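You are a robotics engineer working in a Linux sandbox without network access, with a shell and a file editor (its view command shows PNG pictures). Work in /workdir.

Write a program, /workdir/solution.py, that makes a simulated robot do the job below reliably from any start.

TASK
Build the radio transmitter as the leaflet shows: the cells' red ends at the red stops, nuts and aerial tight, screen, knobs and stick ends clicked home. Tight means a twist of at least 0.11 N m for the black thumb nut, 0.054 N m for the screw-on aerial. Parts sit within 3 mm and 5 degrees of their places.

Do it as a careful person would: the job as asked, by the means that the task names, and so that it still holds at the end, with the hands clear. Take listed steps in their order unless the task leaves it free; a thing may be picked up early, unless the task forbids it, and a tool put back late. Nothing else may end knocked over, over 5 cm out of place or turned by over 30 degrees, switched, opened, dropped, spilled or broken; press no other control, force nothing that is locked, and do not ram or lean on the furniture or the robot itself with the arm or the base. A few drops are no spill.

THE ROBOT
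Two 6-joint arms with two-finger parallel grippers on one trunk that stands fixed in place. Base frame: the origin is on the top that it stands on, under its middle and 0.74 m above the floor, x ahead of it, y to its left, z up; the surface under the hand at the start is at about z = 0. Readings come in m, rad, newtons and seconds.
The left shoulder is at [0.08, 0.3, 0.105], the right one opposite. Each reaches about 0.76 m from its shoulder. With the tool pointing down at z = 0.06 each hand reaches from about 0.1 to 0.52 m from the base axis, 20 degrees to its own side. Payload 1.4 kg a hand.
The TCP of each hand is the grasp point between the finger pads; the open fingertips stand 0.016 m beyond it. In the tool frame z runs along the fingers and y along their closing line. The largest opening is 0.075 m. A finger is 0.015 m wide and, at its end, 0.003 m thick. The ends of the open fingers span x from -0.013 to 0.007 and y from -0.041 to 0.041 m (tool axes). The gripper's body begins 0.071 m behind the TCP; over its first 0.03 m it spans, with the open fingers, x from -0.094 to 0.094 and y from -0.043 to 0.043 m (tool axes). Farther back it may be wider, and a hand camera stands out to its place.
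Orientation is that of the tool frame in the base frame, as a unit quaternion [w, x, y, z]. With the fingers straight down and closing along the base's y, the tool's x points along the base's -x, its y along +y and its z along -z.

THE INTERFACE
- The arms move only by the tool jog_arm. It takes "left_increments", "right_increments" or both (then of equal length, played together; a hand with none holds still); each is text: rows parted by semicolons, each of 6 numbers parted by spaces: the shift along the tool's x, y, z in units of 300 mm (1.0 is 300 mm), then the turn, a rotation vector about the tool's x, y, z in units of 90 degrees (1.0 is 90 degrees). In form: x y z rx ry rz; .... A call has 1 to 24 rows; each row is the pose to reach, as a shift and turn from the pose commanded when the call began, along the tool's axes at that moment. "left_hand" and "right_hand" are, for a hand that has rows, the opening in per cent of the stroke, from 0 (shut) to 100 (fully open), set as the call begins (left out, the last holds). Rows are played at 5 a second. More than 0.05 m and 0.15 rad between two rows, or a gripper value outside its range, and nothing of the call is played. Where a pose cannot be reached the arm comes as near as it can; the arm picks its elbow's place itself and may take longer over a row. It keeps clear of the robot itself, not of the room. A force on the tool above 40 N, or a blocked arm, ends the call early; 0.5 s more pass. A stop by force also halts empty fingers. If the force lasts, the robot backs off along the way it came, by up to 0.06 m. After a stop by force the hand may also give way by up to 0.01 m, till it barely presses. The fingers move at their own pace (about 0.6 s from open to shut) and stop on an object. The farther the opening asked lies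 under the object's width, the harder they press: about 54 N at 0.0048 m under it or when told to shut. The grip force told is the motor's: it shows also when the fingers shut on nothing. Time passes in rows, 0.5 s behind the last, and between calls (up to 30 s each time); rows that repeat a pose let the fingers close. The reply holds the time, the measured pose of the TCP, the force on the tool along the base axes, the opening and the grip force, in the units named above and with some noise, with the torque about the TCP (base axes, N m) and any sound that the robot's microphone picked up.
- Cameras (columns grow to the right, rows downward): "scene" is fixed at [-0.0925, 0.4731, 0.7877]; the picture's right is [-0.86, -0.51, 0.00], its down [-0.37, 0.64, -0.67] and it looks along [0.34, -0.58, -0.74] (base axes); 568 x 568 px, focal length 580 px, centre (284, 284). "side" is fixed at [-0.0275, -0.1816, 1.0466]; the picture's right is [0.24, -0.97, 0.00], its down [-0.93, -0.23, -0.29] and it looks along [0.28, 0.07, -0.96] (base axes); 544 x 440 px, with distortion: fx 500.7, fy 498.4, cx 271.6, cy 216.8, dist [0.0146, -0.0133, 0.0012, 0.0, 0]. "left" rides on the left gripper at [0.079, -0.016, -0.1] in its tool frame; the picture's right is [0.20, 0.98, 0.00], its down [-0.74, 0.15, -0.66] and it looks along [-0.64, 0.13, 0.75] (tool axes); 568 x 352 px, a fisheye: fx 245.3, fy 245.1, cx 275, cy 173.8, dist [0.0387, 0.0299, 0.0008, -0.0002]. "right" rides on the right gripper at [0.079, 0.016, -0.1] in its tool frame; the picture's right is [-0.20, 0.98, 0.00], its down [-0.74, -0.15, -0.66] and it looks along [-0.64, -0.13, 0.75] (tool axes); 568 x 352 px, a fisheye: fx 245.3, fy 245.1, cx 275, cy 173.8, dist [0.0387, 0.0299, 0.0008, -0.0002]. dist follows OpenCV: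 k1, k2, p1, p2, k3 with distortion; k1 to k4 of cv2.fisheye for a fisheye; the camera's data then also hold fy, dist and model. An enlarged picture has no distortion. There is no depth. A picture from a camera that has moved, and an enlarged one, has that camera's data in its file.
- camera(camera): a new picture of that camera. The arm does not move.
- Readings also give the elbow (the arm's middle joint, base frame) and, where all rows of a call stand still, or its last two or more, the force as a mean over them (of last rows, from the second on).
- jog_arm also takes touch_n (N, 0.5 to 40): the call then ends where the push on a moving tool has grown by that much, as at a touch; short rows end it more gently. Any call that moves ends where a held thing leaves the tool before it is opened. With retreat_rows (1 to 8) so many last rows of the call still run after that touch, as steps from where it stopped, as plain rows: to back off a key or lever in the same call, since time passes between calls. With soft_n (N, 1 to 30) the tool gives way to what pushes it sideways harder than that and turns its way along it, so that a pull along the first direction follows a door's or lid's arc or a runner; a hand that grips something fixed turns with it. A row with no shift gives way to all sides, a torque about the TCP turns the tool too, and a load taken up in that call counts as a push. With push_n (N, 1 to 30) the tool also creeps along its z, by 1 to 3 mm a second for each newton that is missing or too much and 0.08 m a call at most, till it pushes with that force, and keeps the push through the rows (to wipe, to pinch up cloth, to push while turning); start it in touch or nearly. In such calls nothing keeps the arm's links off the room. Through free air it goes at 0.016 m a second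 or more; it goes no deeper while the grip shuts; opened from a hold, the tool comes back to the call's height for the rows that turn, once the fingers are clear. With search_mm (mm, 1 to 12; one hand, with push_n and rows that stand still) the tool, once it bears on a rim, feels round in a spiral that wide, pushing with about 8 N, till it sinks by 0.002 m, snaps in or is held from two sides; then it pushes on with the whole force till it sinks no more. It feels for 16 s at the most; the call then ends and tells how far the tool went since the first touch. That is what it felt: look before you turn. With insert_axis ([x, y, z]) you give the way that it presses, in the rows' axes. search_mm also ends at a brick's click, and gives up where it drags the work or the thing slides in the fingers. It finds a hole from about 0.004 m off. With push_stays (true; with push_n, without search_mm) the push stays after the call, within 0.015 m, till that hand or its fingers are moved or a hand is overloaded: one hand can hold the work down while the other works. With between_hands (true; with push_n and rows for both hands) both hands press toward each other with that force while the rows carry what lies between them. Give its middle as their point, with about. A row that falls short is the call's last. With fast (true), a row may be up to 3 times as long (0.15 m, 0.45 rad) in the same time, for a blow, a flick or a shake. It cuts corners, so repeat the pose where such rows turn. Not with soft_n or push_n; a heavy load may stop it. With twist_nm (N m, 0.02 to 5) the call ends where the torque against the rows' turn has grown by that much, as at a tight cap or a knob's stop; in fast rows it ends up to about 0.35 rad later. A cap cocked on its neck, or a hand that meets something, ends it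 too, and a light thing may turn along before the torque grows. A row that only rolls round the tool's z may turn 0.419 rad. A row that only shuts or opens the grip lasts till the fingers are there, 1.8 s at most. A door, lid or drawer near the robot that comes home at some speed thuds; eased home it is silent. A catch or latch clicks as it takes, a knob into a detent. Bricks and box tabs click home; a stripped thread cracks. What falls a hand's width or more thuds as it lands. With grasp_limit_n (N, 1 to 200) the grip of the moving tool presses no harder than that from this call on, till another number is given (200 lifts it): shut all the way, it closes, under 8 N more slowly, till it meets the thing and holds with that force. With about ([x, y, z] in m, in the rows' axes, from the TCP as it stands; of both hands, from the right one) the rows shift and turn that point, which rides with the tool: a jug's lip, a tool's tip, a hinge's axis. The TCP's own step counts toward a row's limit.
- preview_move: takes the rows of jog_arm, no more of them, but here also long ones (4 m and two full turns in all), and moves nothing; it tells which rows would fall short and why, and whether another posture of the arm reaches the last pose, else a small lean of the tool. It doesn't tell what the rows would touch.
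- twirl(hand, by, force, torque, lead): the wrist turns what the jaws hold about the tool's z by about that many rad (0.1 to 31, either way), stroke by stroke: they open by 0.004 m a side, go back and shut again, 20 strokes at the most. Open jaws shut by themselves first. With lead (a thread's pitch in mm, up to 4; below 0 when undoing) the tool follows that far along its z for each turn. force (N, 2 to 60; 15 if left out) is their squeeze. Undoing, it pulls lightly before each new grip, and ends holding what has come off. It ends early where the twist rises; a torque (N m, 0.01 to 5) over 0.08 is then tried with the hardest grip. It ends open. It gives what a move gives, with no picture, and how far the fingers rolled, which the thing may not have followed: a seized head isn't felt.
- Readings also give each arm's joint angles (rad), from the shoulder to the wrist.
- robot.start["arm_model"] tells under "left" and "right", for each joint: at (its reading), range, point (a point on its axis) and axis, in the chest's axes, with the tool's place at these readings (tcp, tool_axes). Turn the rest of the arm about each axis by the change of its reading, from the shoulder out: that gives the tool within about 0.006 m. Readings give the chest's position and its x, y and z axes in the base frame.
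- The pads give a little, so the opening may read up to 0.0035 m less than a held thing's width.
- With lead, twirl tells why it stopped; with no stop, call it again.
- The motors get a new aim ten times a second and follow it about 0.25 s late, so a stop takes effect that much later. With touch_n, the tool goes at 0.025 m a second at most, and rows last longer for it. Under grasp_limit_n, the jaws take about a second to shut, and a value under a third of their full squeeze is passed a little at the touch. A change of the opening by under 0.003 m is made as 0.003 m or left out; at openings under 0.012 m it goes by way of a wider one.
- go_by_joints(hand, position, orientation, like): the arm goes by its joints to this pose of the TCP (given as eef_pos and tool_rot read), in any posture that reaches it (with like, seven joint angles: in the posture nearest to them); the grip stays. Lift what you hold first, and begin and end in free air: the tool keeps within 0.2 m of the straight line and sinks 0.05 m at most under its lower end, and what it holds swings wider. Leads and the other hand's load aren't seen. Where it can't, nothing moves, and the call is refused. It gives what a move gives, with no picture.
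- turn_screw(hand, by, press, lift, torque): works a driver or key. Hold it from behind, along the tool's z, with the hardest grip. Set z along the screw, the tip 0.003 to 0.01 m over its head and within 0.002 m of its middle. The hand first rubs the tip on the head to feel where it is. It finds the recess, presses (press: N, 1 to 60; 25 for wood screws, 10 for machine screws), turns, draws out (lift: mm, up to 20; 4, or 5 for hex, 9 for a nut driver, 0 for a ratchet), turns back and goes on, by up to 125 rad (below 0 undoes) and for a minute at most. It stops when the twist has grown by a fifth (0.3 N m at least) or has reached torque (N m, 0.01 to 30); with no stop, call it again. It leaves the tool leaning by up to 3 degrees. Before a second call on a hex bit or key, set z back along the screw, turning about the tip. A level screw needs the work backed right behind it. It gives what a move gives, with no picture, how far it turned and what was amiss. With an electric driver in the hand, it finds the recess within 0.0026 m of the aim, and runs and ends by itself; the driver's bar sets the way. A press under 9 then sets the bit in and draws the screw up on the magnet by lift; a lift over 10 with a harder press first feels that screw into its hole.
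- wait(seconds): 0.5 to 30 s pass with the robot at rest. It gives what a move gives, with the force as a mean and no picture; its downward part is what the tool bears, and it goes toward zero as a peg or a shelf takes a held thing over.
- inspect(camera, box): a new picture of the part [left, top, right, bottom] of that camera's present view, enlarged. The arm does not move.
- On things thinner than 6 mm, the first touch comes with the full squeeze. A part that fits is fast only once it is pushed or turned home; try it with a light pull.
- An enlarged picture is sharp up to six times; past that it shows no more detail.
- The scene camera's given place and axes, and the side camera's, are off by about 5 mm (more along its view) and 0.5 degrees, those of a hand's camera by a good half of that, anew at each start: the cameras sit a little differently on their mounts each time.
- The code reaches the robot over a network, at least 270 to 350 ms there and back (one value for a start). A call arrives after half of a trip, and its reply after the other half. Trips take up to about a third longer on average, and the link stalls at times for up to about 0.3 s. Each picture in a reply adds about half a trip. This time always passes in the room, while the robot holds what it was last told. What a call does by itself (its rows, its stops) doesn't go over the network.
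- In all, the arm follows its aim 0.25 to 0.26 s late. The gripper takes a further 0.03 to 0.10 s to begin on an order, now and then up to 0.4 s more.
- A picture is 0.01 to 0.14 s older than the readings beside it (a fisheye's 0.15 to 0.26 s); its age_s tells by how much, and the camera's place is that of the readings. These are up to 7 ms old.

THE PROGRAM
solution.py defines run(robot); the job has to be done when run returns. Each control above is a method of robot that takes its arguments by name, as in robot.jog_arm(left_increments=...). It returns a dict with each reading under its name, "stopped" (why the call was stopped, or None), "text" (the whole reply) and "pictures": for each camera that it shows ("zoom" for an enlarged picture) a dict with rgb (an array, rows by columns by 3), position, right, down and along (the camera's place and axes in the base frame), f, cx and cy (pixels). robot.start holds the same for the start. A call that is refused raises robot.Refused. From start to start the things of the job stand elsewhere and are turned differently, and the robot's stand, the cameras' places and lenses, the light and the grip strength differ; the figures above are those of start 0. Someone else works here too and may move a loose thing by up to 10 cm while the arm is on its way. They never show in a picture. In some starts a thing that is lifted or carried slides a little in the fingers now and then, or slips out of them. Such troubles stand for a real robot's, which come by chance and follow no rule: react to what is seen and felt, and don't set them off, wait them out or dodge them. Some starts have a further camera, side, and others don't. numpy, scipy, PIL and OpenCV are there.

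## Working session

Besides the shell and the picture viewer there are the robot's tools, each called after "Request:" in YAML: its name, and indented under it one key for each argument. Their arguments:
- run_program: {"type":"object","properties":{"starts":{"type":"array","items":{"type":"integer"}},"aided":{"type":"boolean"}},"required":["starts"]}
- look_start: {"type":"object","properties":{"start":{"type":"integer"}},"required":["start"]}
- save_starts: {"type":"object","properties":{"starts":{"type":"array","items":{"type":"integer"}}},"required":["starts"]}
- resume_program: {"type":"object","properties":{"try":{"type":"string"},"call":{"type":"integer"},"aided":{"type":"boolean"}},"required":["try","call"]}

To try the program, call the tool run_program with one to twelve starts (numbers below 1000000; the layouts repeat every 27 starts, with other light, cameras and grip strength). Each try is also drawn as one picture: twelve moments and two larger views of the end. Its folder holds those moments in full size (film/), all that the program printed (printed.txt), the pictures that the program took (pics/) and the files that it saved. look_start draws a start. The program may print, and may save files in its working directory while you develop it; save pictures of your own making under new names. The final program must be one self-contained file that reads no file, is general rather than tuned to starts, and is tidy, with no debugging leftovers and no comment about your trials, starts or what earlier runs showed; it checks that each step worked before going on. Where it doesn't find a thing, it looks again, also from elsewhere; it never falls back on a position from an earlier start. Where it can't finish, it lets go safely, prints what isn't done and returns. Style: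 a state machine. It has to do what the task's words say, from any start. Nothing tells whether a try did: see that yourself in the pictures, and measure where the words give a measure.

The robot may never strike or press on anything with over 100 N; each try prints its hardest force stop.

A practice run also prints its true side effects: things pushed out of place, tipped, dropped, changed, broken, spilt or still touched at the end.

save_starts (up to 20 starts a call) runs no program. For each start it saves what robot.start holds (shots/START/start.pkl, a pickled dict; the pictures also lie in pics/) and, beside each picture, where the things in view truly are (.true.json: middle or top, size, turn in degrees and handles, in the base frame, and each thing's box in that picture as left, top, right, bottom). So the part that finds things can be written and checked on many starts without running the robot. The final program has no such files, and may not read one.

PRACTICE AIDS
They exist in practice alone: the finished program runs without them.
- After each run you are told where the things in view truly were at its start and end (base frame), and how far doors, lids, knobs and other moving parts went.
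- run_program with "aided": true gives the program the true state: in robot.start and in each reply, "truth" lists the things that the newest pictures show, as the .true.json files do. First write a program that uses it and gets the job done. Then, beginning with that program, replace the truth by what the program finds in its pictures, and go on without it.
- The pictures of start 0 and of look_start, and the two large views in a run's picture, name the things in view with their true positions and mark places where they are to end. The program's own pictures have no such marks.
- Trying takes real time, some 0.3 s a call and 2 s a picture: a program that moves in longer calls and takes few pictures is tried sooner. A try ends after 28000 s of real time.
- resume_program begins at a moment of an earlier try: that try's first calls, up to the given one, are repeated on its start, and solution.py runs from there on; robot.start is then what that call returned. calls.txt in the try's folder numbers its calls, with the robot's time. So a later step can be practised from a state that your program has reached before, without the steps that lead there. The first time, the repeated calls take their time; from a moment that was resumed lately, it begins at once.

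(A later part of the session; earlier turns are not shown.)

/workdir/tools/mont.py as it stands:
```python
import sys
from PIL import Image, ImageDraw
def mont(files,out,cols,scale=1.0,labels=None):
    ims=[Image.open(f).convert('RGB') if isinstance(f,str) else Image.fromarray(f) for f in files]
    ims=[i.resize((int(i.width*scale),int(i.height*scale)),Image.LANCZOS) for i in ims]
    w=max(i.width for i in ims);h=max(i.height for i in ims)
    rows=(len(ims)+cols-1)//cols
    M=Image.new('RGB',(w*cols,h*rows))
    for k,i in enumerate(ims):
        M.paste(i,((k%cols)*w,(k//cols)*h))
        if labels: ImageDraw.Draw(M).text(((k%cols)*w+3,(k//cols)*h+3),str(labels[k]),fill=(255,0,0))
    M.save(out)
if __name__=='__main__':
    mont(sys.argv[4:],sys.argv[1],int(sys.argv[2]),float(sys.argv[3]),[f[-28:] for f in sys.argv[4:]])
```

View /workdir/view/a.png

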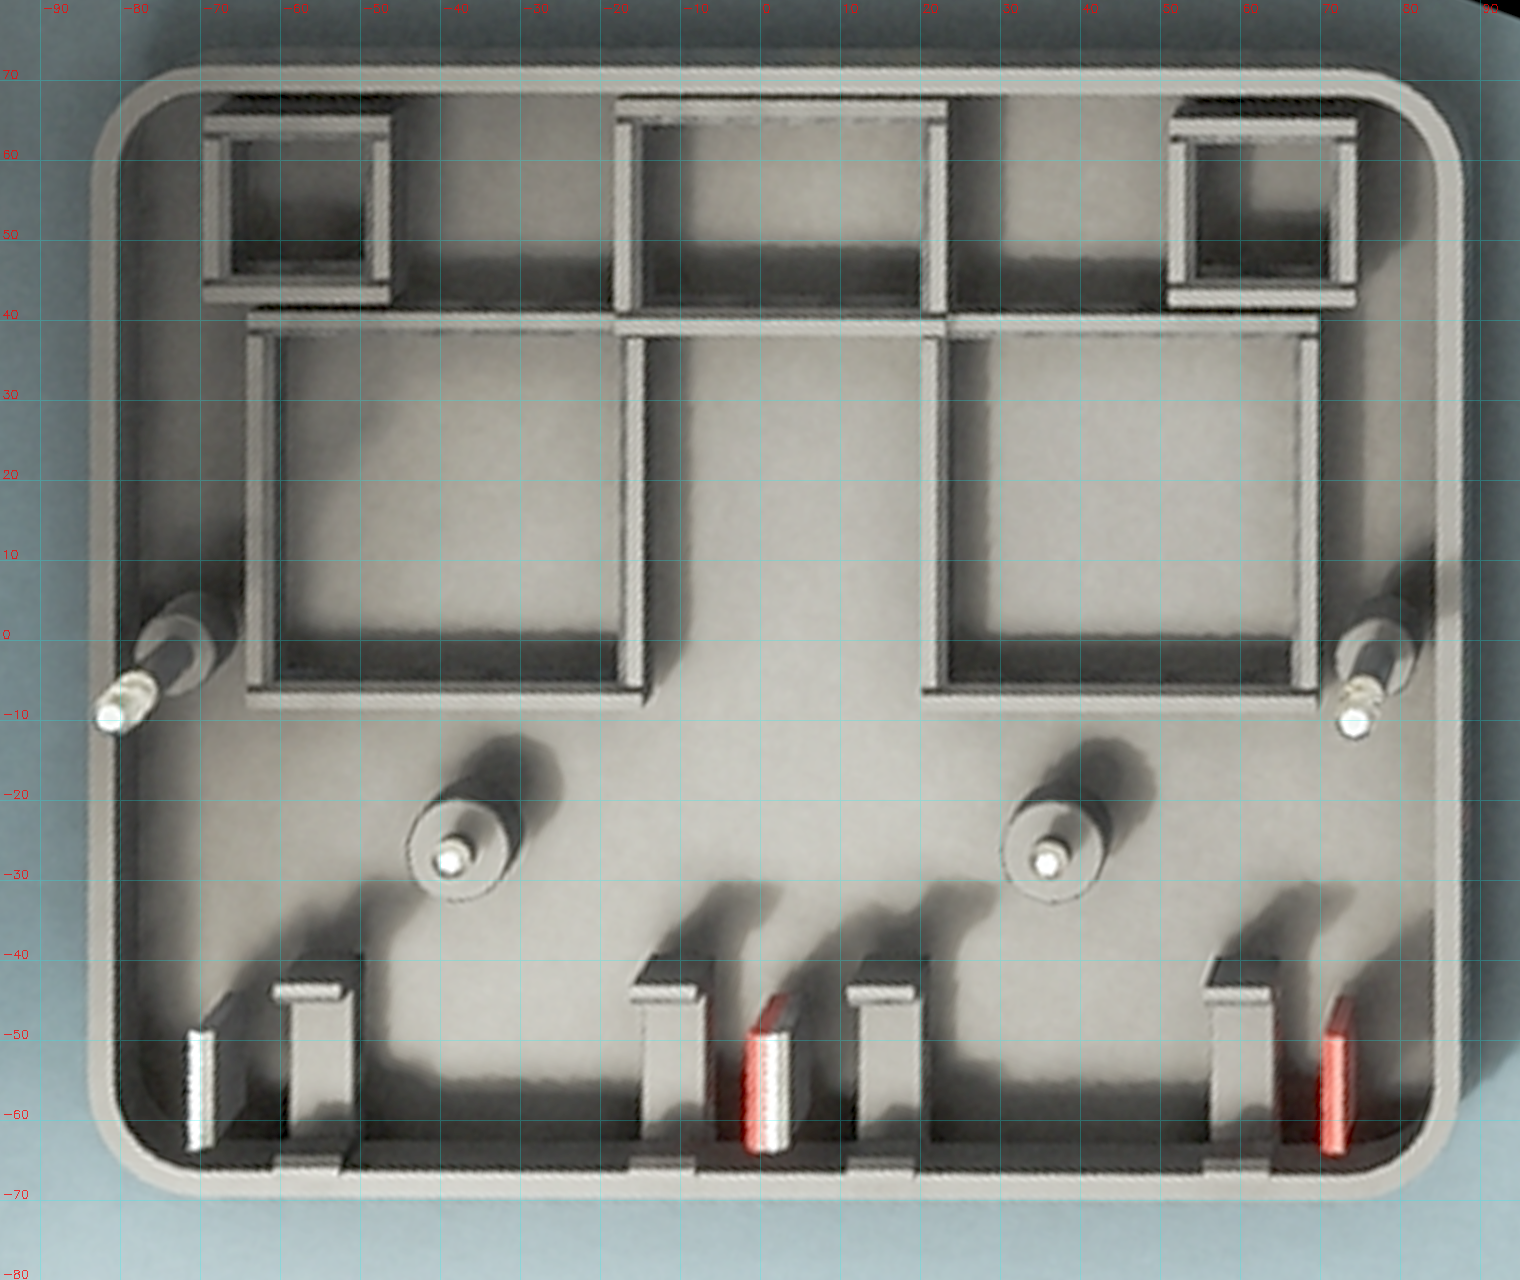

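```bash
cd /workdir; cat > src/a_head.py <<'E'
"""Builds the radio transmitter of the leaflet with two arms and their hand cameras."""
import itertools

import cv2
import numpy as np
from scipy.spatial.transform import Rotation

cv2.setNumThreads(1)
MM = 0.001
DEG = np.pi / 180
UP = np.array([0.0, 0.0, 1.0])


# ---------------------------------------------------------------- rigid motions

def rot(vector):
    return cv2.Rodrigues(np.asarray(vector, float))[0]


def rot_x(angle):
    c, s = np.cos(angle), np.sin(angle)
    return np.array([[1, 0, 0], [0, c, -s], [0, s, c]])


def rot_y(angle):
    c, s = np.cos(angle), np.sin(angle)
    return np.array([[c, 0, s], [0, 1, 0], [-s, 0, c]])


def rot_z(angle):
    c, s = np.cos(angle), np.sin(angle)
    return np.array([[c, -s, 0], [s, c, 0], [0, 0, 1]])


def rotvec(matrix):
    return Rotation.from_matrix(matrix).as_rotvec()


def frame(turn=None, place=(0, 0, 0)):
    pose = np.eye(4)
    pose[:3, 3] = place
    if turn is not None:
        pose[:3, :3] = turn
    return pose


def inverse(pose):
    return frame(pose[:3, :3].T, -pose[:3, :3].T @ pose[:3, 3])


def carry(pose, points):
    return np.asarray(points) @ pose[:3, :3].T + pose[:3, 3]


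def shifted(pose, shift):
    return frame(pose[:3, :3], pose[:3, 3] + shift)


def nudged(pose, step):
    """The pose shifted by step[:3] and turned by step[3:] about its own origin, in the outer axes."""
    return frame(rot(step[3:]) @ pose[:3, :3], pose[:3, 3] + step[:3])


def gap(pose, other):
    """The step that takes other to pose."""
    return np.r_[pose[:3, 3] - other[:3, 3], rotvec(pose[:3, :3] @ other[:3, :3].T)]


def norm(vectors):
    return np.linalg.norm(vectors, axis=-1)


def unit(vectors):
    return vectors / np.maximum(norm(vectors), 1e-12)[..., None]


def wrap(angle):
    return (angle + np.pi) % (2 * np.pi) - np.pi


def heading(vector):
    return np.arctan2(vector[1], vector[0])

E
cat > src/b_shapes.py <<'E'

# ---------------------------------------------------------------- shapes (drawn in mm, kept in m)

def oblong(x, y, z, length, width, radius=0.0):
    corners = []
    for quarter, (sx, sy) in enumerate(((1, 1), (-1, 1), (-1, -1), (1, -1))):
        for angle in (quarter + np.linspace(0, 1, 5 if radius else 1)) * np.pi / 2:
            corners.append([x + sx * (length / 2 - radius) + radius * np.cos(angle),
                            y + sy * (width / 2 - radius) + radius * np.sin(angle), z])
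    return np.array(corners) * MM


def circle(x, y, z, diameter, corners=20):
    angles = np.arange(corners) * 2 * np.pi / corners
    radius = diameter / 2 * (1 + (np.pi / corners) ** 2 / 3)
    return np.c_[x + radius * np.cos(angles), y + radius * np.sin(angles), np.full(corners, z)] * MM


class Solid:
    """A convex body lofted through outlines that have equally many corners, the lowest first."""

    def __init__(self, rings, colour, lines=True):
        self.rings, self.colour, self.lines = np.array(rings), colour, lines
        low, high = self.rings[:-1], self.rings[1:]
        self.sides = unit(np.cross(np.roll(high, -1, 1) - low, high - np.roll(low, -1, 1)))
        first, last = self.rings[0], self.rings[-1]
        self.ends = unit(np.array([-np.cross(first - first.mean(0), np.roll(first, -1, 0) - first.mean(0)).sum(0),
                                   np.cross(last - last.mean(0), np.roll(last, -1, 0) - last.mean(0)).sum(0)]))
        self.corners = self.rings.reshape(-1, 3)
        self.normals = np.vstack([self.sides.reshape(-1, 3), self.ends])
        self.offsets = (self.corners @ self.normals.T).max(0)
        self.middle = (self.corners.min(0) + self.corners.max(0)) / 2
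        self.radius = norm(self.corners - self.middle).max()

    def moved(self, pose):
        return Solid(carry(pose, self.rings), self.colour, self.lines)

    def edges(self):
        """Rows of start, end and the two neighbouring normals; these are zero where the edge is sharp."""
        count = self.rings.shape[1]
        faces = np.concatenate([np.tile(self.ends[0], (1, count, 1)), self.sides, np.tile(self.ends[1], (1, count, 1))])
        around = np.concatenate([self.rings, np.roll(self.rings, -1, 1), faces[:-1], faces[1:]], 2)
        upward = np.concatenate([self.rings[:-1], self.rings[1:], np.roll(self.sides, 1, 1), self.sides], 2)
        rows = np.vstack([around.reshape(-1, 12), upward.reshape(-1, 12)])
        rows[(rows[:, 6:9] * rows[:, 9:]).sum(1) < 0.8, 6:] = 0
        return rows

    def faces(self):
        low, high = self.rings[:-1], self.rings[1:]
        quads = np.stack([low, np.roll(low, -1, 1), np.roll(high, -1, 1), high], 2).reshape(-1, 4, 3)
        return list(quads) + [self.rings[0], self.rings[-1]]


class Mark:
    """An outline on a face, filled with a colour or not."""

    def __init__(self, outline, colour=None, lines=True):
        self.outline, self.colour, self.lines = outline, colour, lines

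    def moved(self, pose):
        return Mark(carry(pose, self.outline), self.colour, self.lines)

    def edges(self):
        return np.c_[self.outline, np.roll(self.outline, -1, 0), np.zeros((len(self.outline), 6))]


def block(x, y, foot, top, length, width, colour, radius=0.0, lines=True):
    return Solid([oblong(x, y, z, length, width, radius) for z in (foot, top)], colour, lines)


def rod(x, y, colour, *steps, lines=True):
    """A round body through the given pairs of height and diameter."""
    return Solid([circle(x, y, z, diameter) for z, diameter in steps], colour, lines)


def fence(x, y, foot, top, length, width, wall, colour):
    """Four walls round a pocket, given by their outer size."""
    walls = [block(x + side * (length - wall) / 2, y, foot, top, wall, width, colour, lines=False) for side in (-1, 1)]
    walls += [block(x, y + side * (width - wall) / 2, foot, top, length, wall, colour, lines=False) for side in (-1, 1)]
    return walls + [Mark(oblong(x, y, top, length - inset, width - inset)) for inset in (0, 2 * wall)]


def hidden(solids, points, eye):
    """Tells for each point whether a solid lies between it and the eye."""
    blocked = np.zeros(len(points), bool)
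    rays = points - eye
    directions = unit(rays)
    for solid in solids:
        towards = solid.middle - eye
        near = np.flatnonzero((towards @ towards - (directions @ towards) ** 2 < solid.radius ** 2) & ~blocked)
        if len(near):
            rate = rays[near] @ solid.normals.T
            rate[np.abs(rate) < 1e-12] = 1e-12
            crossing = (solid.offsets - 0.12 * MM - solid.normals @ eye) / rate
            enters = np.where(rate < 0, crossing, 0).max(1)
            leaves = np.where(rate > 0, crossing, 1).min(1)
            blocked[near] = enters < np.minimum(leaves, 1)
    return blocked


def depth_in(solids, points):
    """How deep the deepest of the points lies in a solid; below zero it is the clearance."""
    deepest = -0.05
    for solid in solids:
        near = points[norm(points - solid.middle) < solid.radius - deepest]
        if len(near):
            deepest = max(deepest, (solid.offsets - near @ solid.normals.T).min(1).max())
    return deepest


class Shape:
    """Solids and marks, with points strewn along their edges."""

    def __init__(self, pieces, pitch=1.0):
        self.pieces = pieces
        self.solids = [piece for piece in pieces if isinstance(piece, Solid)]
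        self.corners = np.vstack([solid.corners for solid in self.solids])
        self.low, self.high = self.corners.min(0), self.corners.max(0)
        self.middle = (self.low + self.high) / 2
        self.box = np.array(list(itertools.product(*zip(self.low, self.high))))
        self.edges = np.vstack([piece.edges() for piece in pieces if piece.lines])
        counts = np.maximum(np.rint(norm(self.edges[:, 3:6] - self.edges[:, :3]) / (pitch * MM)), 1).astype(int)
        self.owner = np.repeat(np.arange(len(counts)), counts)
        self.share = np.concatenate([(np.arange(count) + 0.5) / count for count in counts])
        rows = self.edges[self.owner]
        self.points = rows[:, :3] + (rows[:, 3:6] - rows[:, :3]) * self.share[:, None]
        self.tangents = unit(rows[:, 3:6] - rows[:, :3])
        self.flanks = rows[:, 6:].reshape(-1, 2, 3)

    def visible(self, eye):
        """The numbers of the edge points that show from the eye."""
        facing = (self.flanks * (eye - self.points)[:, None]).sum(2)
        shown = np.flatnonzero(facing[:, 0] * facing[:, 1] <= 0)
        return shown[~hidden(self.solids, self.points[shown], eye)]

E
cat > src/d_vision.py <<'E'

# ---------------------------------------------------------------- pictures and edge fitting

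class Picture:
    """A picture with its lens; pose is the camera's place in the base frame."""

    def __init__(self, data):
        self.rgb = np.asarray(data["rgb"])
        axes = Rotation.from_matrix(np.array([data["right"], data["down"], data["along"]]).T).as_matrix()
        self.pose = frame(axes, data["position"])
        self.focal = np.array([data["f"], data.get("fy") or data["f"]], float)
        self.centre = np.array([data["cx"], data["cy"]], float) - 0.5
        self.size = np.array(self.rgb.shape[1::-1])
        self.model = data.get("model")
        self.dist = data.get("dist")
        self.tones = cv2.GaussianBlur(np.log(self.rgb.astype(np.float32) + 25), (0, 0), 1.0)

    def bend(self, angle):
        """The distance from the centre, in focal lengths, of a ray at that angle from the axis."""
        if self.model == "fisheye":
            return angle * (1 + sum(k * angle ** (2 * i + 2) for i, k in enumerate(self.dist)))
        slope = np.tan(np.minimum(angle, 1.5))
        if self.dist is None:
            return slope
        square = np.minimum(slope, 1.2) ** 2
        return slope * (1 + self.dist[0] * square + self.dist[1] * square ** 2)

    def project(self, points):
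        seen = (points - self.pose[:3, 3]) @ self.pose[:3, :3]
        across = np.maximum(norm(seen[..., :2]), 1e-9)
        spread = self.bend(np.minimum(np.arctan2(across, seen[..., 2]), 1.6)) / across
        return seen[..., :2] * spread[..., None] * self.focal + self.centre

    def rays(self, pixels):
        flat = (np.asarray(pixels, float) - self.centre) / self.focal
        spread = np.maximum(norm(flat), 1e-9)
        angles = np.linspace(0, 1.45, 1500)
        angle = np.interp(spread, self.bend(angles), angles)
        seen = np.concatenate([flat * (np.sin(angle) / spread)[..., None], np.cos(angle)[..., None]], -1)
        return seen @ self.pose[:3, :3].T

    def on_level(self, pixels, height):
        rays = self.rays(pixels)
        return self.pose[:3, 3] + rays * ((height - self.pose[2, 3]) / np.minimum(rays[..., 2:], -0.05))

    def holds(self, pixels, margin=2):
        return np.all((pixels >= margin) & (pixels <= self.size - 1 - margin), -1)

    @staticmethod
    def sample(image, pixels):
        grid = pixels.reshape(-1, pixels.shape[-2], 2).astype(np.float32)
        found = cv2.remap(image, grid, None, cv2.INTER_LINEAR, borderMode=cv2.BORDER_REPLICATE)
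        return found.reshape(pixels.shape[:-1] + image.shape[2:])


class Outline:
    """The edge points of a shape that should show in a picture, given what stands in front of it."""

    def __init__(self, picture, shape, pose, screens=(), most=700):
        self.picture = picture
        eye = picture.pose[:3, 3]
        shown = shape.visible(carry(inverse(pose), eye))
        shown = shown[picture.holds(picture.project(carry(pose, shape.points[shown])), 4)]
        for solids, place in screens:
            local = inverse(place)
            shown = shown[~hidden(solids, carry(local @ pose, shape.points[shown]), carry(local, eye))]
        sight = unit(carry(inverse(pose), eye) - shape.points[shown])
        shown = shown[np.abs((sight * shape.tangents[shown]).sum(1)) < 0.96]
        if len(shown) > most:
            shown = shown[np.linspace(0, len(shown) - 1, most).astype(int)]
        self.numbers, self.points, self.tangents = shown, shape.points[shown], shape.tangents[shown]

    def drawn(self, pose):
        """The pixels of the points and the normals of their edges."""
        pixels = self.picture.project(carry(pose, self.points))
        along = unit(self.picture.project(carry(pose, self.points + self.tangents * 0.2 * MM)) - pixels)
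        return pixels, along[:, ::-1] * [1, -1]

    def rates(self, pose, normals):
        """How far each point moves across its edge, in pixels, for a step of the pose."""
        places = carry(pose, self.points)
        pixels = self.picture.project(places)
        slopes = np.stack([((self.picture.project(places + axis * 1e-5) - pixels) * normals).sum(1) / 1e-5
                           for axis in np.eye(3)], 1)
        return np.c_[slopes, np.cross(places - pose[:3, 3], slopes)]

    def steps(self, pixels, normals, reach):
        """The places and strengths of the steps of tone that lie across each edge point."""
        across = np.arange(-reach - 2, reach + 3)
        along = normals[:, ::-1] * [1, -1]
        grid = (pixels[:, None, None] + np.array([-1.5, 0, 1.5])[:, None, None] * along[:, None, None]
                + across[:, None] * normals[:, None, None])
        profile = self.picture.sample(self.picture.tones, grid).mean(1)
        slope = np.sqrt(((profile[:, 2:] - profile[:, :-2]) ** 2).mean(2)) / 2
        before, here, after = slope[:, :-2], slope[:, 1:-1], slope[:, 2:]
        peak = (here >= before) & (here > after) & (here > 0.008)
        places = across[2:-2] + 0.5 * (before - after) / np.minimum(before - 2 * here + after, -1e-9)
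        return np.where(peak, places, 1e3), np.where(peak, here, 0)


class Fit:
    """A pose fitted to the edges in one picture, with the share of edge points met and what they tell."""

    def __init__(self, picture, shape, pose, spread, screens=(), reaches=(8, 4, 2)):
        self.picture, self.pose, self.score, self.count = picture, pose, 0.0, 0
        self.weight = np.zeros((6, 6))
        prior = np.diag(np.asarray(spread, float) ** -2) if np.ndim(spread) == 1 else np.linalg.inv(spread)
        for reach in reaches:
            outline = Outline(picture, shape, self.pose, screens)
            self.count = len(outline.points)
            if self.count < 12:
                self.score = 0.0
                return
            pixels, normals = outline.drawn(self.pose)
            rates = outline.rates(self.pose, normals)
            places, strengths = outline.steps(pixels, normals, reach + 1)
            worth = np.sqrt(np.minimum(strengths / 0.05, 1))
            behind, step = gap(self.pose, pose), np.zeros(6)
            for width in np.geomspace(reach * 0.6, max(reach * 0.25, 0.7), 6):
                misses = places - (rates @ step)[:, None]
                pull = worth * np.exp(-0.5 * (misses / width) ** 2)
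                weights = pull.sum(1)
                aims = (pull * places).sum(1) / np.maximum(weights, 1e-9)
                weights = np.minimum(weights, 1) / (width ** 2 * max(6.0, self.count / 25))
                self.weight = rates.T @ (rates * weights[:, None])
                step = np.linalg.solve(self.weight + prior, rates.T @ (weights * aims) - prior @ behind)
            self.pose = nudged(self.pose, step)
        misses = places - (rates @ step)[:, None]
        self.met = (worth * np.exp(-0.5 * (misses / 1.2) ** 2)).max(1)
        self.score, self.outline = float(self.met.mean()), outline


def slide(picture, shape, pose, reach, screens=()):
    """The pose shifted across the view, by up to reach pixels, to where its edges meet most contrast."""
    outline = Outline(picture, shape, pose, screens, most=300)
    if len(outline.points) < 12:
        return pose, 0.0
    pixels, normals = outline.drawn(pose)
    if not hasattr(picture, "contrast"):
        across, down = (cv2.Sobel(picture.tones, cv2.CV_32F, *order, scale=1 / 8) for order in ((1, 0), (0, 1)))
        picture.contrast = []
        for angle in np.arange(8) * np.pi / 8:
            along, aside = (np.sqrt(((across * np.cos(a) + down * np.sin(a)) ** 2).mean(2, dtype=np.float32))
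                            for a in (angle, angle + np.pi / 2))
            strength = np.clip((along - aside - 0.004) / 0.03, 0, 1).astype(np.float32)
            picture.contrast.append(cv2.GaussianBlur(cv2.dilate(strength, np.ones((3, 3))), (0, 0), 1.0))
    total = np.zeros((2 * reach + 1, 2 * reach + 1), np.float32)
    bins = np.rint(np.arctan2(normals[:, 1], normals[:, 0]) / np.pi * 8).astype(int) % 8
    for (u, v), number in zip(np.rint(pixels).astype(int), bins):
        left, top = max(u - reach, 0), max(v - reach, 0)
        patch = picture.contrast[number][top:v + reach + 1, left:u + reach + 1]
        total[top - v + reach:, left - u + reach:][:patch.shape[0], :patch.shape[1]] += patch
    row, column = np.unravel_index(total.argmax(), total.shape)
    eye, middle = picture.pose[:3, 3], carry(pose, outline.points.mean(0))
    moved = eye + picture.rays(picture.project(middle) + [column - reach, row - reach]) * norm(middle - eye)
    return shifted(pose, moved - middle), float(total.max()) / len(pixels)

E
cat > tools/lib.py <<'E'
import pickle,sys,glob,time
sys.path.insert(0,'/workdir/tools')
for f in sorted(glob.glob('/workdir/src/[a-y]_*.py')): exec(compile(open(f).read(),f,'exec'))
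from mont import mont
np.set_printoptions(precision=3,suppress=True,linewidth=170)
def overlay(pic,shape,pose,screens=(),im=None,col=(0,255,0),up=1,gain=1.0):
    if im is None:
        im=cv2.resize((255*(pic.rgb/255.)**(1/gain)).astype(np.uint8),None,fx=up,fy=up,interpolation=cv2.INTER_CUBIC)
    o=Outline(pic,shape,pose,screens,5000)
    if len(o.points):
        px,_=o.drawn(pose)
        for u,v in np.rint((px+.5)*up-.5).astype(int): im[max(v,0):v+1+(up>1),max(u,0):u+1+(up>1)]=col
    return im
def tpose(t): return frame(rot_z(t['yaw']*DEG),t['centre'][:2]+[t['foot_top_z'][0]])
def save(name,im): cv2.imwrite(name,np.ascontiguousarray(im[...,::-1]))
def geomfit(build,P,views,free,iters=6,pitch=1.0,spread=(.01,.01,.01,.1,.1,.1),sig=.7,reach=(6,4,3,3,2,2)):
    """views: list of [picture,pose,screens,(spread,pose0)]; refines P[free] and poses jointly"""
    P=dict(P);P0=dict(P)
    for it in range(iters):
        S=Shape(build(P),pitch);dE=[]
        for k in free:
            Q=dict(P);Q[k]+=.01
            E=np.vstack([p.edges() for p in build(Q) if p.lines])[S.owner]
            dE.append((E[:,:3]+(E[:,3:6]-E[:,:3])*S.share[:,None]-S.points)/.01)
        dE=np.array(dE);n=len(free);H=np.eye(n)/2**2;g=-np.array([P[k]-P0[k] for k in free])/2**2;sc=[]
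        R=reach[min(it,len(reach)-1)]
        for v in views:
            sp,p0=(v[3] if len(v)>3 else (spread,v[1]))
            f=Fit(v[0],S,v[1],np.array(sp)*(1 if len(v)<=3 else .3),v[2],(R,R,2));v[1]=f.pose;sc.append(f.score)
            if f.score<.3: continue
            o=Outline(v[0],S,f.pose,v[2],3000);px,nr=o.drawn(f.pose);J=o.rates(f.pose,nr);pl,st=o.steps(px,nr,R+1)
            pull=np.sqrt(np.minimum(st/.05,1))*np.exp(-.5*(pl/(R*.45))**2);w=pull.sum(1);a=(pull*pl).sum(1)/np.maximum(w,1e-9);w=np.minimum(w,1)/10
            G=np.einsum('nk,pnk->np',J[:,:3]@f.pose[:3,:3],dE[:,o.numbers])
            pr=np.diag(np.array(sp)**-2.);A=J.T@(J*w[:,None])+pr;B=J.T@(G*w[:,None]);bj=J.T@(w*a)-pr@gap(f.pose,p0)
            H+=G.T@(G*w[:,None])-B.T@np.linalg.solve(A,B);g+=G.T@(w*a)-B.T@np.linalg.solve(A,bj)
        d=np.linalg.solve(H,g)
        for k,x in zip(free,d): P[k]+=x*1.3
    sd=np.sqrt(np.diag(np.linalg.inv(H)))
    print(' '.join(f'{k}={P[k]:.2f}({s:.2f})' for k,s in zip(free,sd)),'score',np.mean(sc).round(3),len(sc))
    return P
E
cat > tools/shellfit.py <<'E'
from lib import *
def build(P):
    g=type('g',(),P);c='dark'
    L=[block(0,0,0,g.floor,170,140,c,g.rad,lines=False),Mark(oblong(0,0,0,170,140,g.rad)),Mark(oblong(0,0,g.rim,170,140,g.rad)),Mark(oblong(0,0,g.rim,170-2*g.wall,140-2*g.wall,g.rad-g.wall))]
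    L+=[block(s*(85-g.wall/2),0,0,g.rim,g.wall,124,c,lines=False) for s in(-1,1)]+[block(0,s*(70-g.wall/2),0,g.rim,154,g.wall,c,lines=False) for s in(-1,1)]
    for s in(-1,1):
        L+=fence(s*g.gx,g.gy,g.floor,g.gz,g.gs,g.gs,g.gw,c)+fence(s*g.tx,g.ty,g.floor,g.tz,g.ts,g.ts,g.tw,c)
        L+=[rod(s*g.sx,g.sy,c,(g.floor,g.sbd),(g.sbz,g.sbd)),rod(s*g.sx,g.sy,c,(g.sbz,g.sd),(g.stz,g.sd),(52,g.std))]
        for k in(-1,1):
            x=s*g.cx+k*g.ck
            L+=[block(x,g.cy,g.floor,g.cz,g.cl,2*g.cw,c)]+[block(x,g.cy+j*(g.cw+g.ct/2),g.floor,g.ch,g.cl,g.ct,c) for j in(-1,1)]
            L+=[block(s*g.cx+k*g.px,g.cy,g.floor,g.pz,g.pt,g.pw,'red' if k>0 else 'silver')]
    L+=fence(0,g.my,g.floor,g.mz,g.ml,g.mw,g.gw,c)
    for x in(g.b1,g.b2): L+=[rod(x,g.by,c,(g.floor,g.bd),(g.bz,g.bd)),rod(x,g.by,c,(g.bz,g.nd),(g.nz,g.nd),(g.nt,g.ntd))]
    return L
P=dict(floor=3,rad=13,rim=14,wall=3,gx=42,gy=14.5,gz=10,gs=49.3,gw=2.2,tx=60,ty=52.3,tz=13,ts=23.2,tw=2.2,sx=75,sy=-3.5,sbd=10,sbz=12,sd=5,stz=50,std=3,cx=35.5,ck=22,cy=-55,cz=9,cl=8,cw=9.5,ct=2,ch=20,px=34.2,pz=22,pt=2,pw=14,my=51,mz=10,ml=41.3,mw=29.3,b1=-40,b2=34,by=-28,bd=12.8,bz=12,nd=5,nz=17,nt=20,ntd=2.5)
if __name__=='__main__':
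    S=Shape(build(P),1.5);V=[];ims=[]
    t0=time.time()
    for s in (1,6,7,10):
        for i,p in enumerate(pickle.load(open(f'/workdir/runs/006_start{s}/log.pkl','rb'))):
            if p['tag']=='fingers': continue
            pic=Picture(p);M=tpose(p['tag']);best=None
            for yaw in (-4,0,4):
                m,sc=slide(pic,S,M@frame(rot_z(yaw*DEG)),70)
                f=Fit(pic,S,m,(.015,.015,.015,.08,.08,.08),(),(14,8,5,3,2))
                if best is None or f.score>best.score: best=f
            del pic.contrast
            V.append([s,i,best.pose,best.score])
            if s==1 and i in(12,13,15,17,40,41): ims.append(overlay(pic,S,best.pose,gain=1.5))
    print(time.time()-t0,np.array([v[3] for v in V]).round(2))
    pickle.dump(V,open('/workdir/view/shellviews.pkl','wb'))
    mont(ims,'/workdir/view/a.png',3)
E
cd tools; export OMP_NUM_THREADS=1 OPENBLAS_NUM_THREADS=1; python3 shellfit.py
```

```text
64.40634179115295 [0.68 0.79 0.66 0.63 0.69 0.65 0.56 0.63 0.71 0.63 0.63 0.64 0.57 0.61 0.64 0.69 0.64 0.71 0.64 0.65 0.66 0.69 0.7  0.61 0.69 0.65 0.65 0.66 0.62 0.64 0.68 0.64 0.68
 0.62 0.69 0.61 0.72 0.62 0.71 0.6  0.61 0.67 0.59 0.64 0.64 0.69 0.59 0.79 0.7  0.57 0.64 0.7  0.61 0.67 0.63 0.62 0.63 0.58 0.62 0.51 0.65 0.63 0.64 0.66 0.66 0.71
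 0.56 0.63 0.69 0.55 0.72 0.7  0.7  0.68 0.76 0.61 0.76 0.68 0.68 0.71 0.66 0.71 0.67 0.64 0.66 0.67 0.71 0.64 0.78 0.7  0.71 0.65 0.79 0.56 0.68 0.74 0.74 0.68 0.68
 0.63 0.69 0.71 0.73 0.67 0.7  0.7  0.76 0.52 0.71 0.78 0.7  0.72 0.74 0.53 0.52 0.71 0.59 0.62 0.51 0.65 0.56 0.61 0.53 0.6  0.57 0.58 0.57 0.57 0.62 0.53 0.54 0.68
 0.58 0.62 0.68 0.6  0.56 0.54 0.77 0.69 0.65 0.65 0.7  0.68 0.71 0.65 0.71 0.64 0.64 0.65 0.57 0.63 0.64 0.68 0.61 0.7  0.66 0.67 0.67 0.73 0.69 0.62 0.74 0.68 0.56
 0.69 0.61 0.69 0.7  0.67 0.69 0.64 0.73 0.62 0.75 0.65 0.74 0.62 0.55 0.72 0.63 0.65 0.67 0.73]
```

View /workdir/view/a.png

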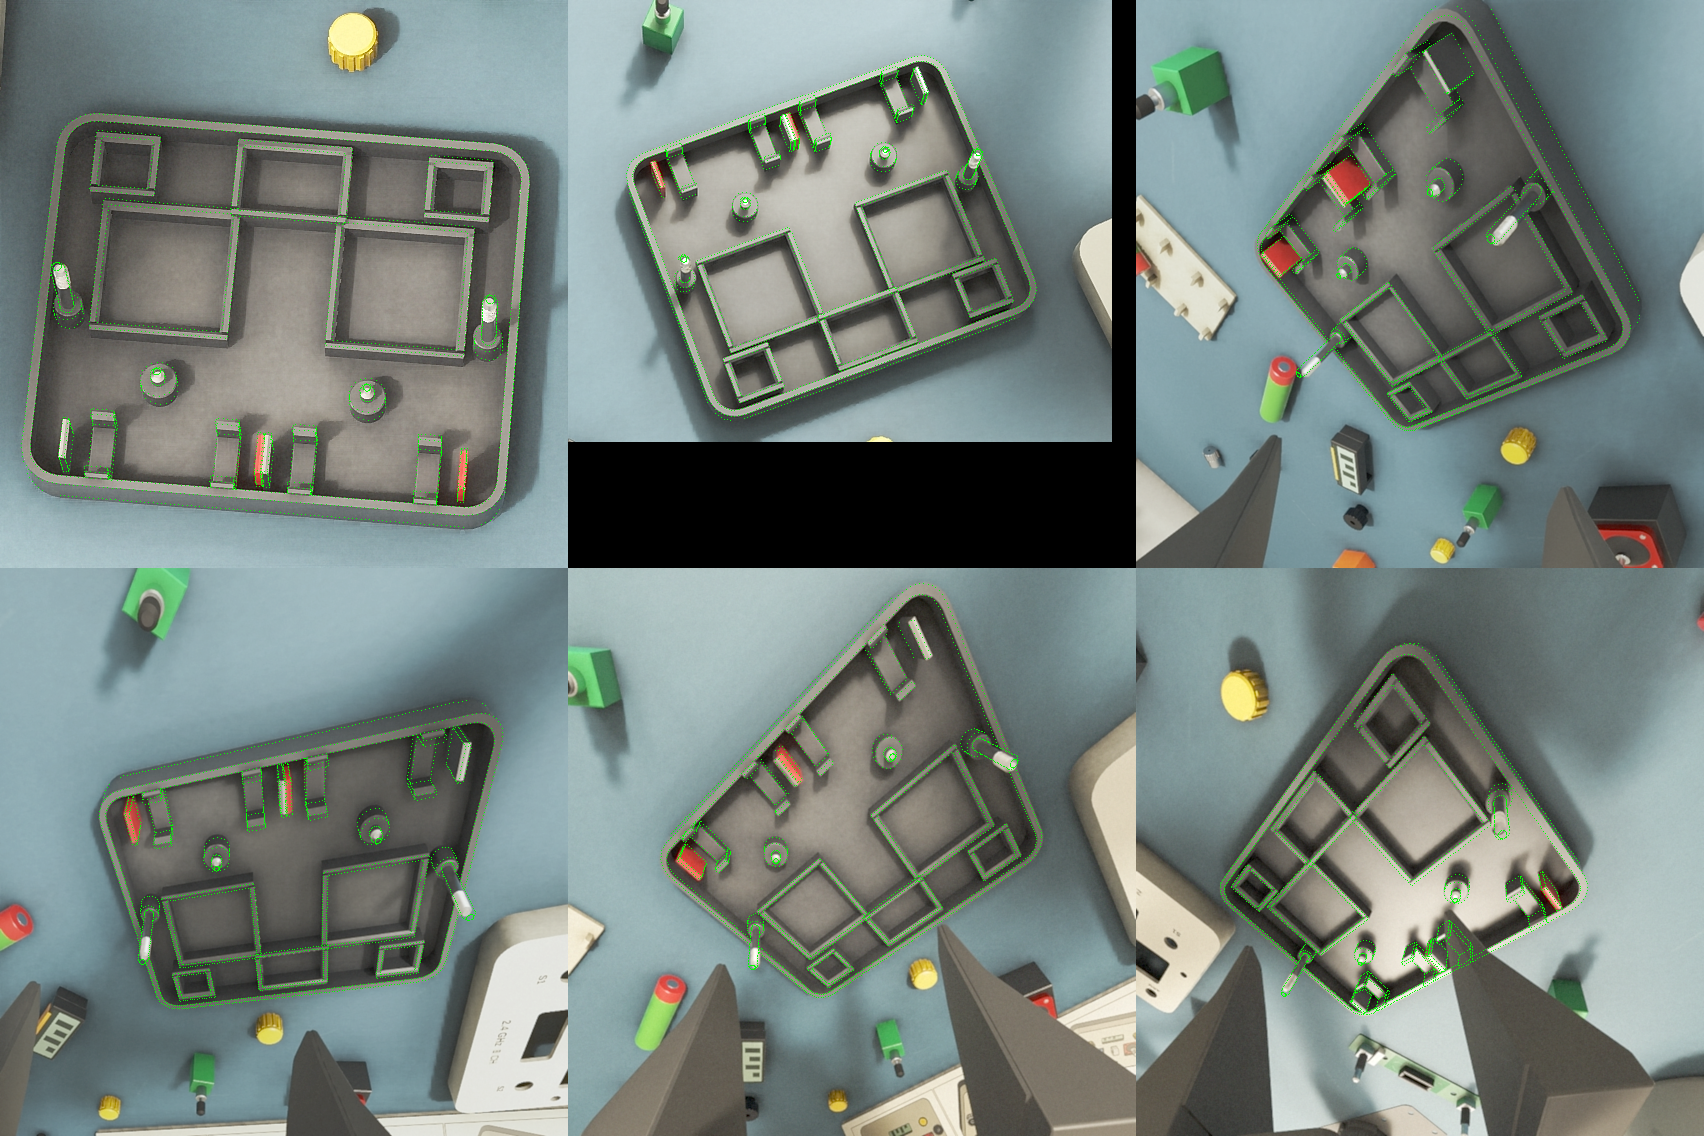

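```bash
cd /workdir/tools; cat > shellfit2.py <<'E'
from shellfit import *
V=pickle.load(open('/workdir/view/shellviews.pkl','rb'));LL={s:pickle.load(open(f'/workdir/runs/006_start{s}/log.pkl','rb')) for s in(1,6,7,10)}
views=[[Picture(LL[s][i]),m,()] for s,i,m,sc in V[::3]]
for k in 'floor rim gz tz sbz cz ch pz mz bz nz nt'.split(): P[k]+=2
P['floor']=3
for v in views: v[1]=v[1]@frame(None,(0,0,-.002))
P=geomfit(build,P,views,list(P),12,1.0,reach=(8,8,6,6,4,4,4,3,3,3,2,2))
pickle.dump(P,open('/workdir/view/shellP.pkl','wb'))
S=Shape(build(P),1.)
mont([overlay(views[i][0],S,views[i][1],gain=1.5,up=2)[100:900,100:1000] for i in (0,9)],'/workdir/view/a.png',2)
E
export OMP_NUM_THREADS=1 OPENBLAS_NUM_THREADS=1; time python3 shellfit2.py
```

```text
floor=3.32(0.09) rad=13.81(0.07) rim=17.39(0.07) wall=3.14(0.01) gx=41.98(0.01) gy=13.99(0.02) gz=12.42(0.07) gs=49.37(0.03) gw=-0.00(0.02) tx=59.97(0.02) ty=51.95(0.03) tz=15.50(0.08) ts=23.26(0.04) tw=2.24(0.03) sx=74.44(0.02) sy=-2.99(0.02) sbd=10.02(0.05) sbz=16.98(0.11) sd=4.88(0.04) stz=48.56(0.35) std=2.87(0.08) cx=35.48(0.01) ck=21.99(0.01) cy=-55.29(0.02) cz=9.91(0.09) cl=7.97(0.03) cw=9.42(0.02) ct=2.62(0.03) ch=19.02(0.10) px=34.27(0.02) pz=22.91(0.10) pt=2.48(0.04) pw=14.19(0.05) my=51.96(0.03) mz=14.50(0.09) ml=41.24(0.05) mw=26.92(0.05) b1=-39.98(0.04) b2=34.00(0.04) by=-28.02(0.03) bd=12.60(0.05) bz=12.74(0.11) nd=4.03(0.10) nz=16.98(0.36) nt=19.48(0.16) ntd=2.30(0.10) score 0.815 62
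real	0m47.999s
user	0m46.613s
sys	0m0.622s
```

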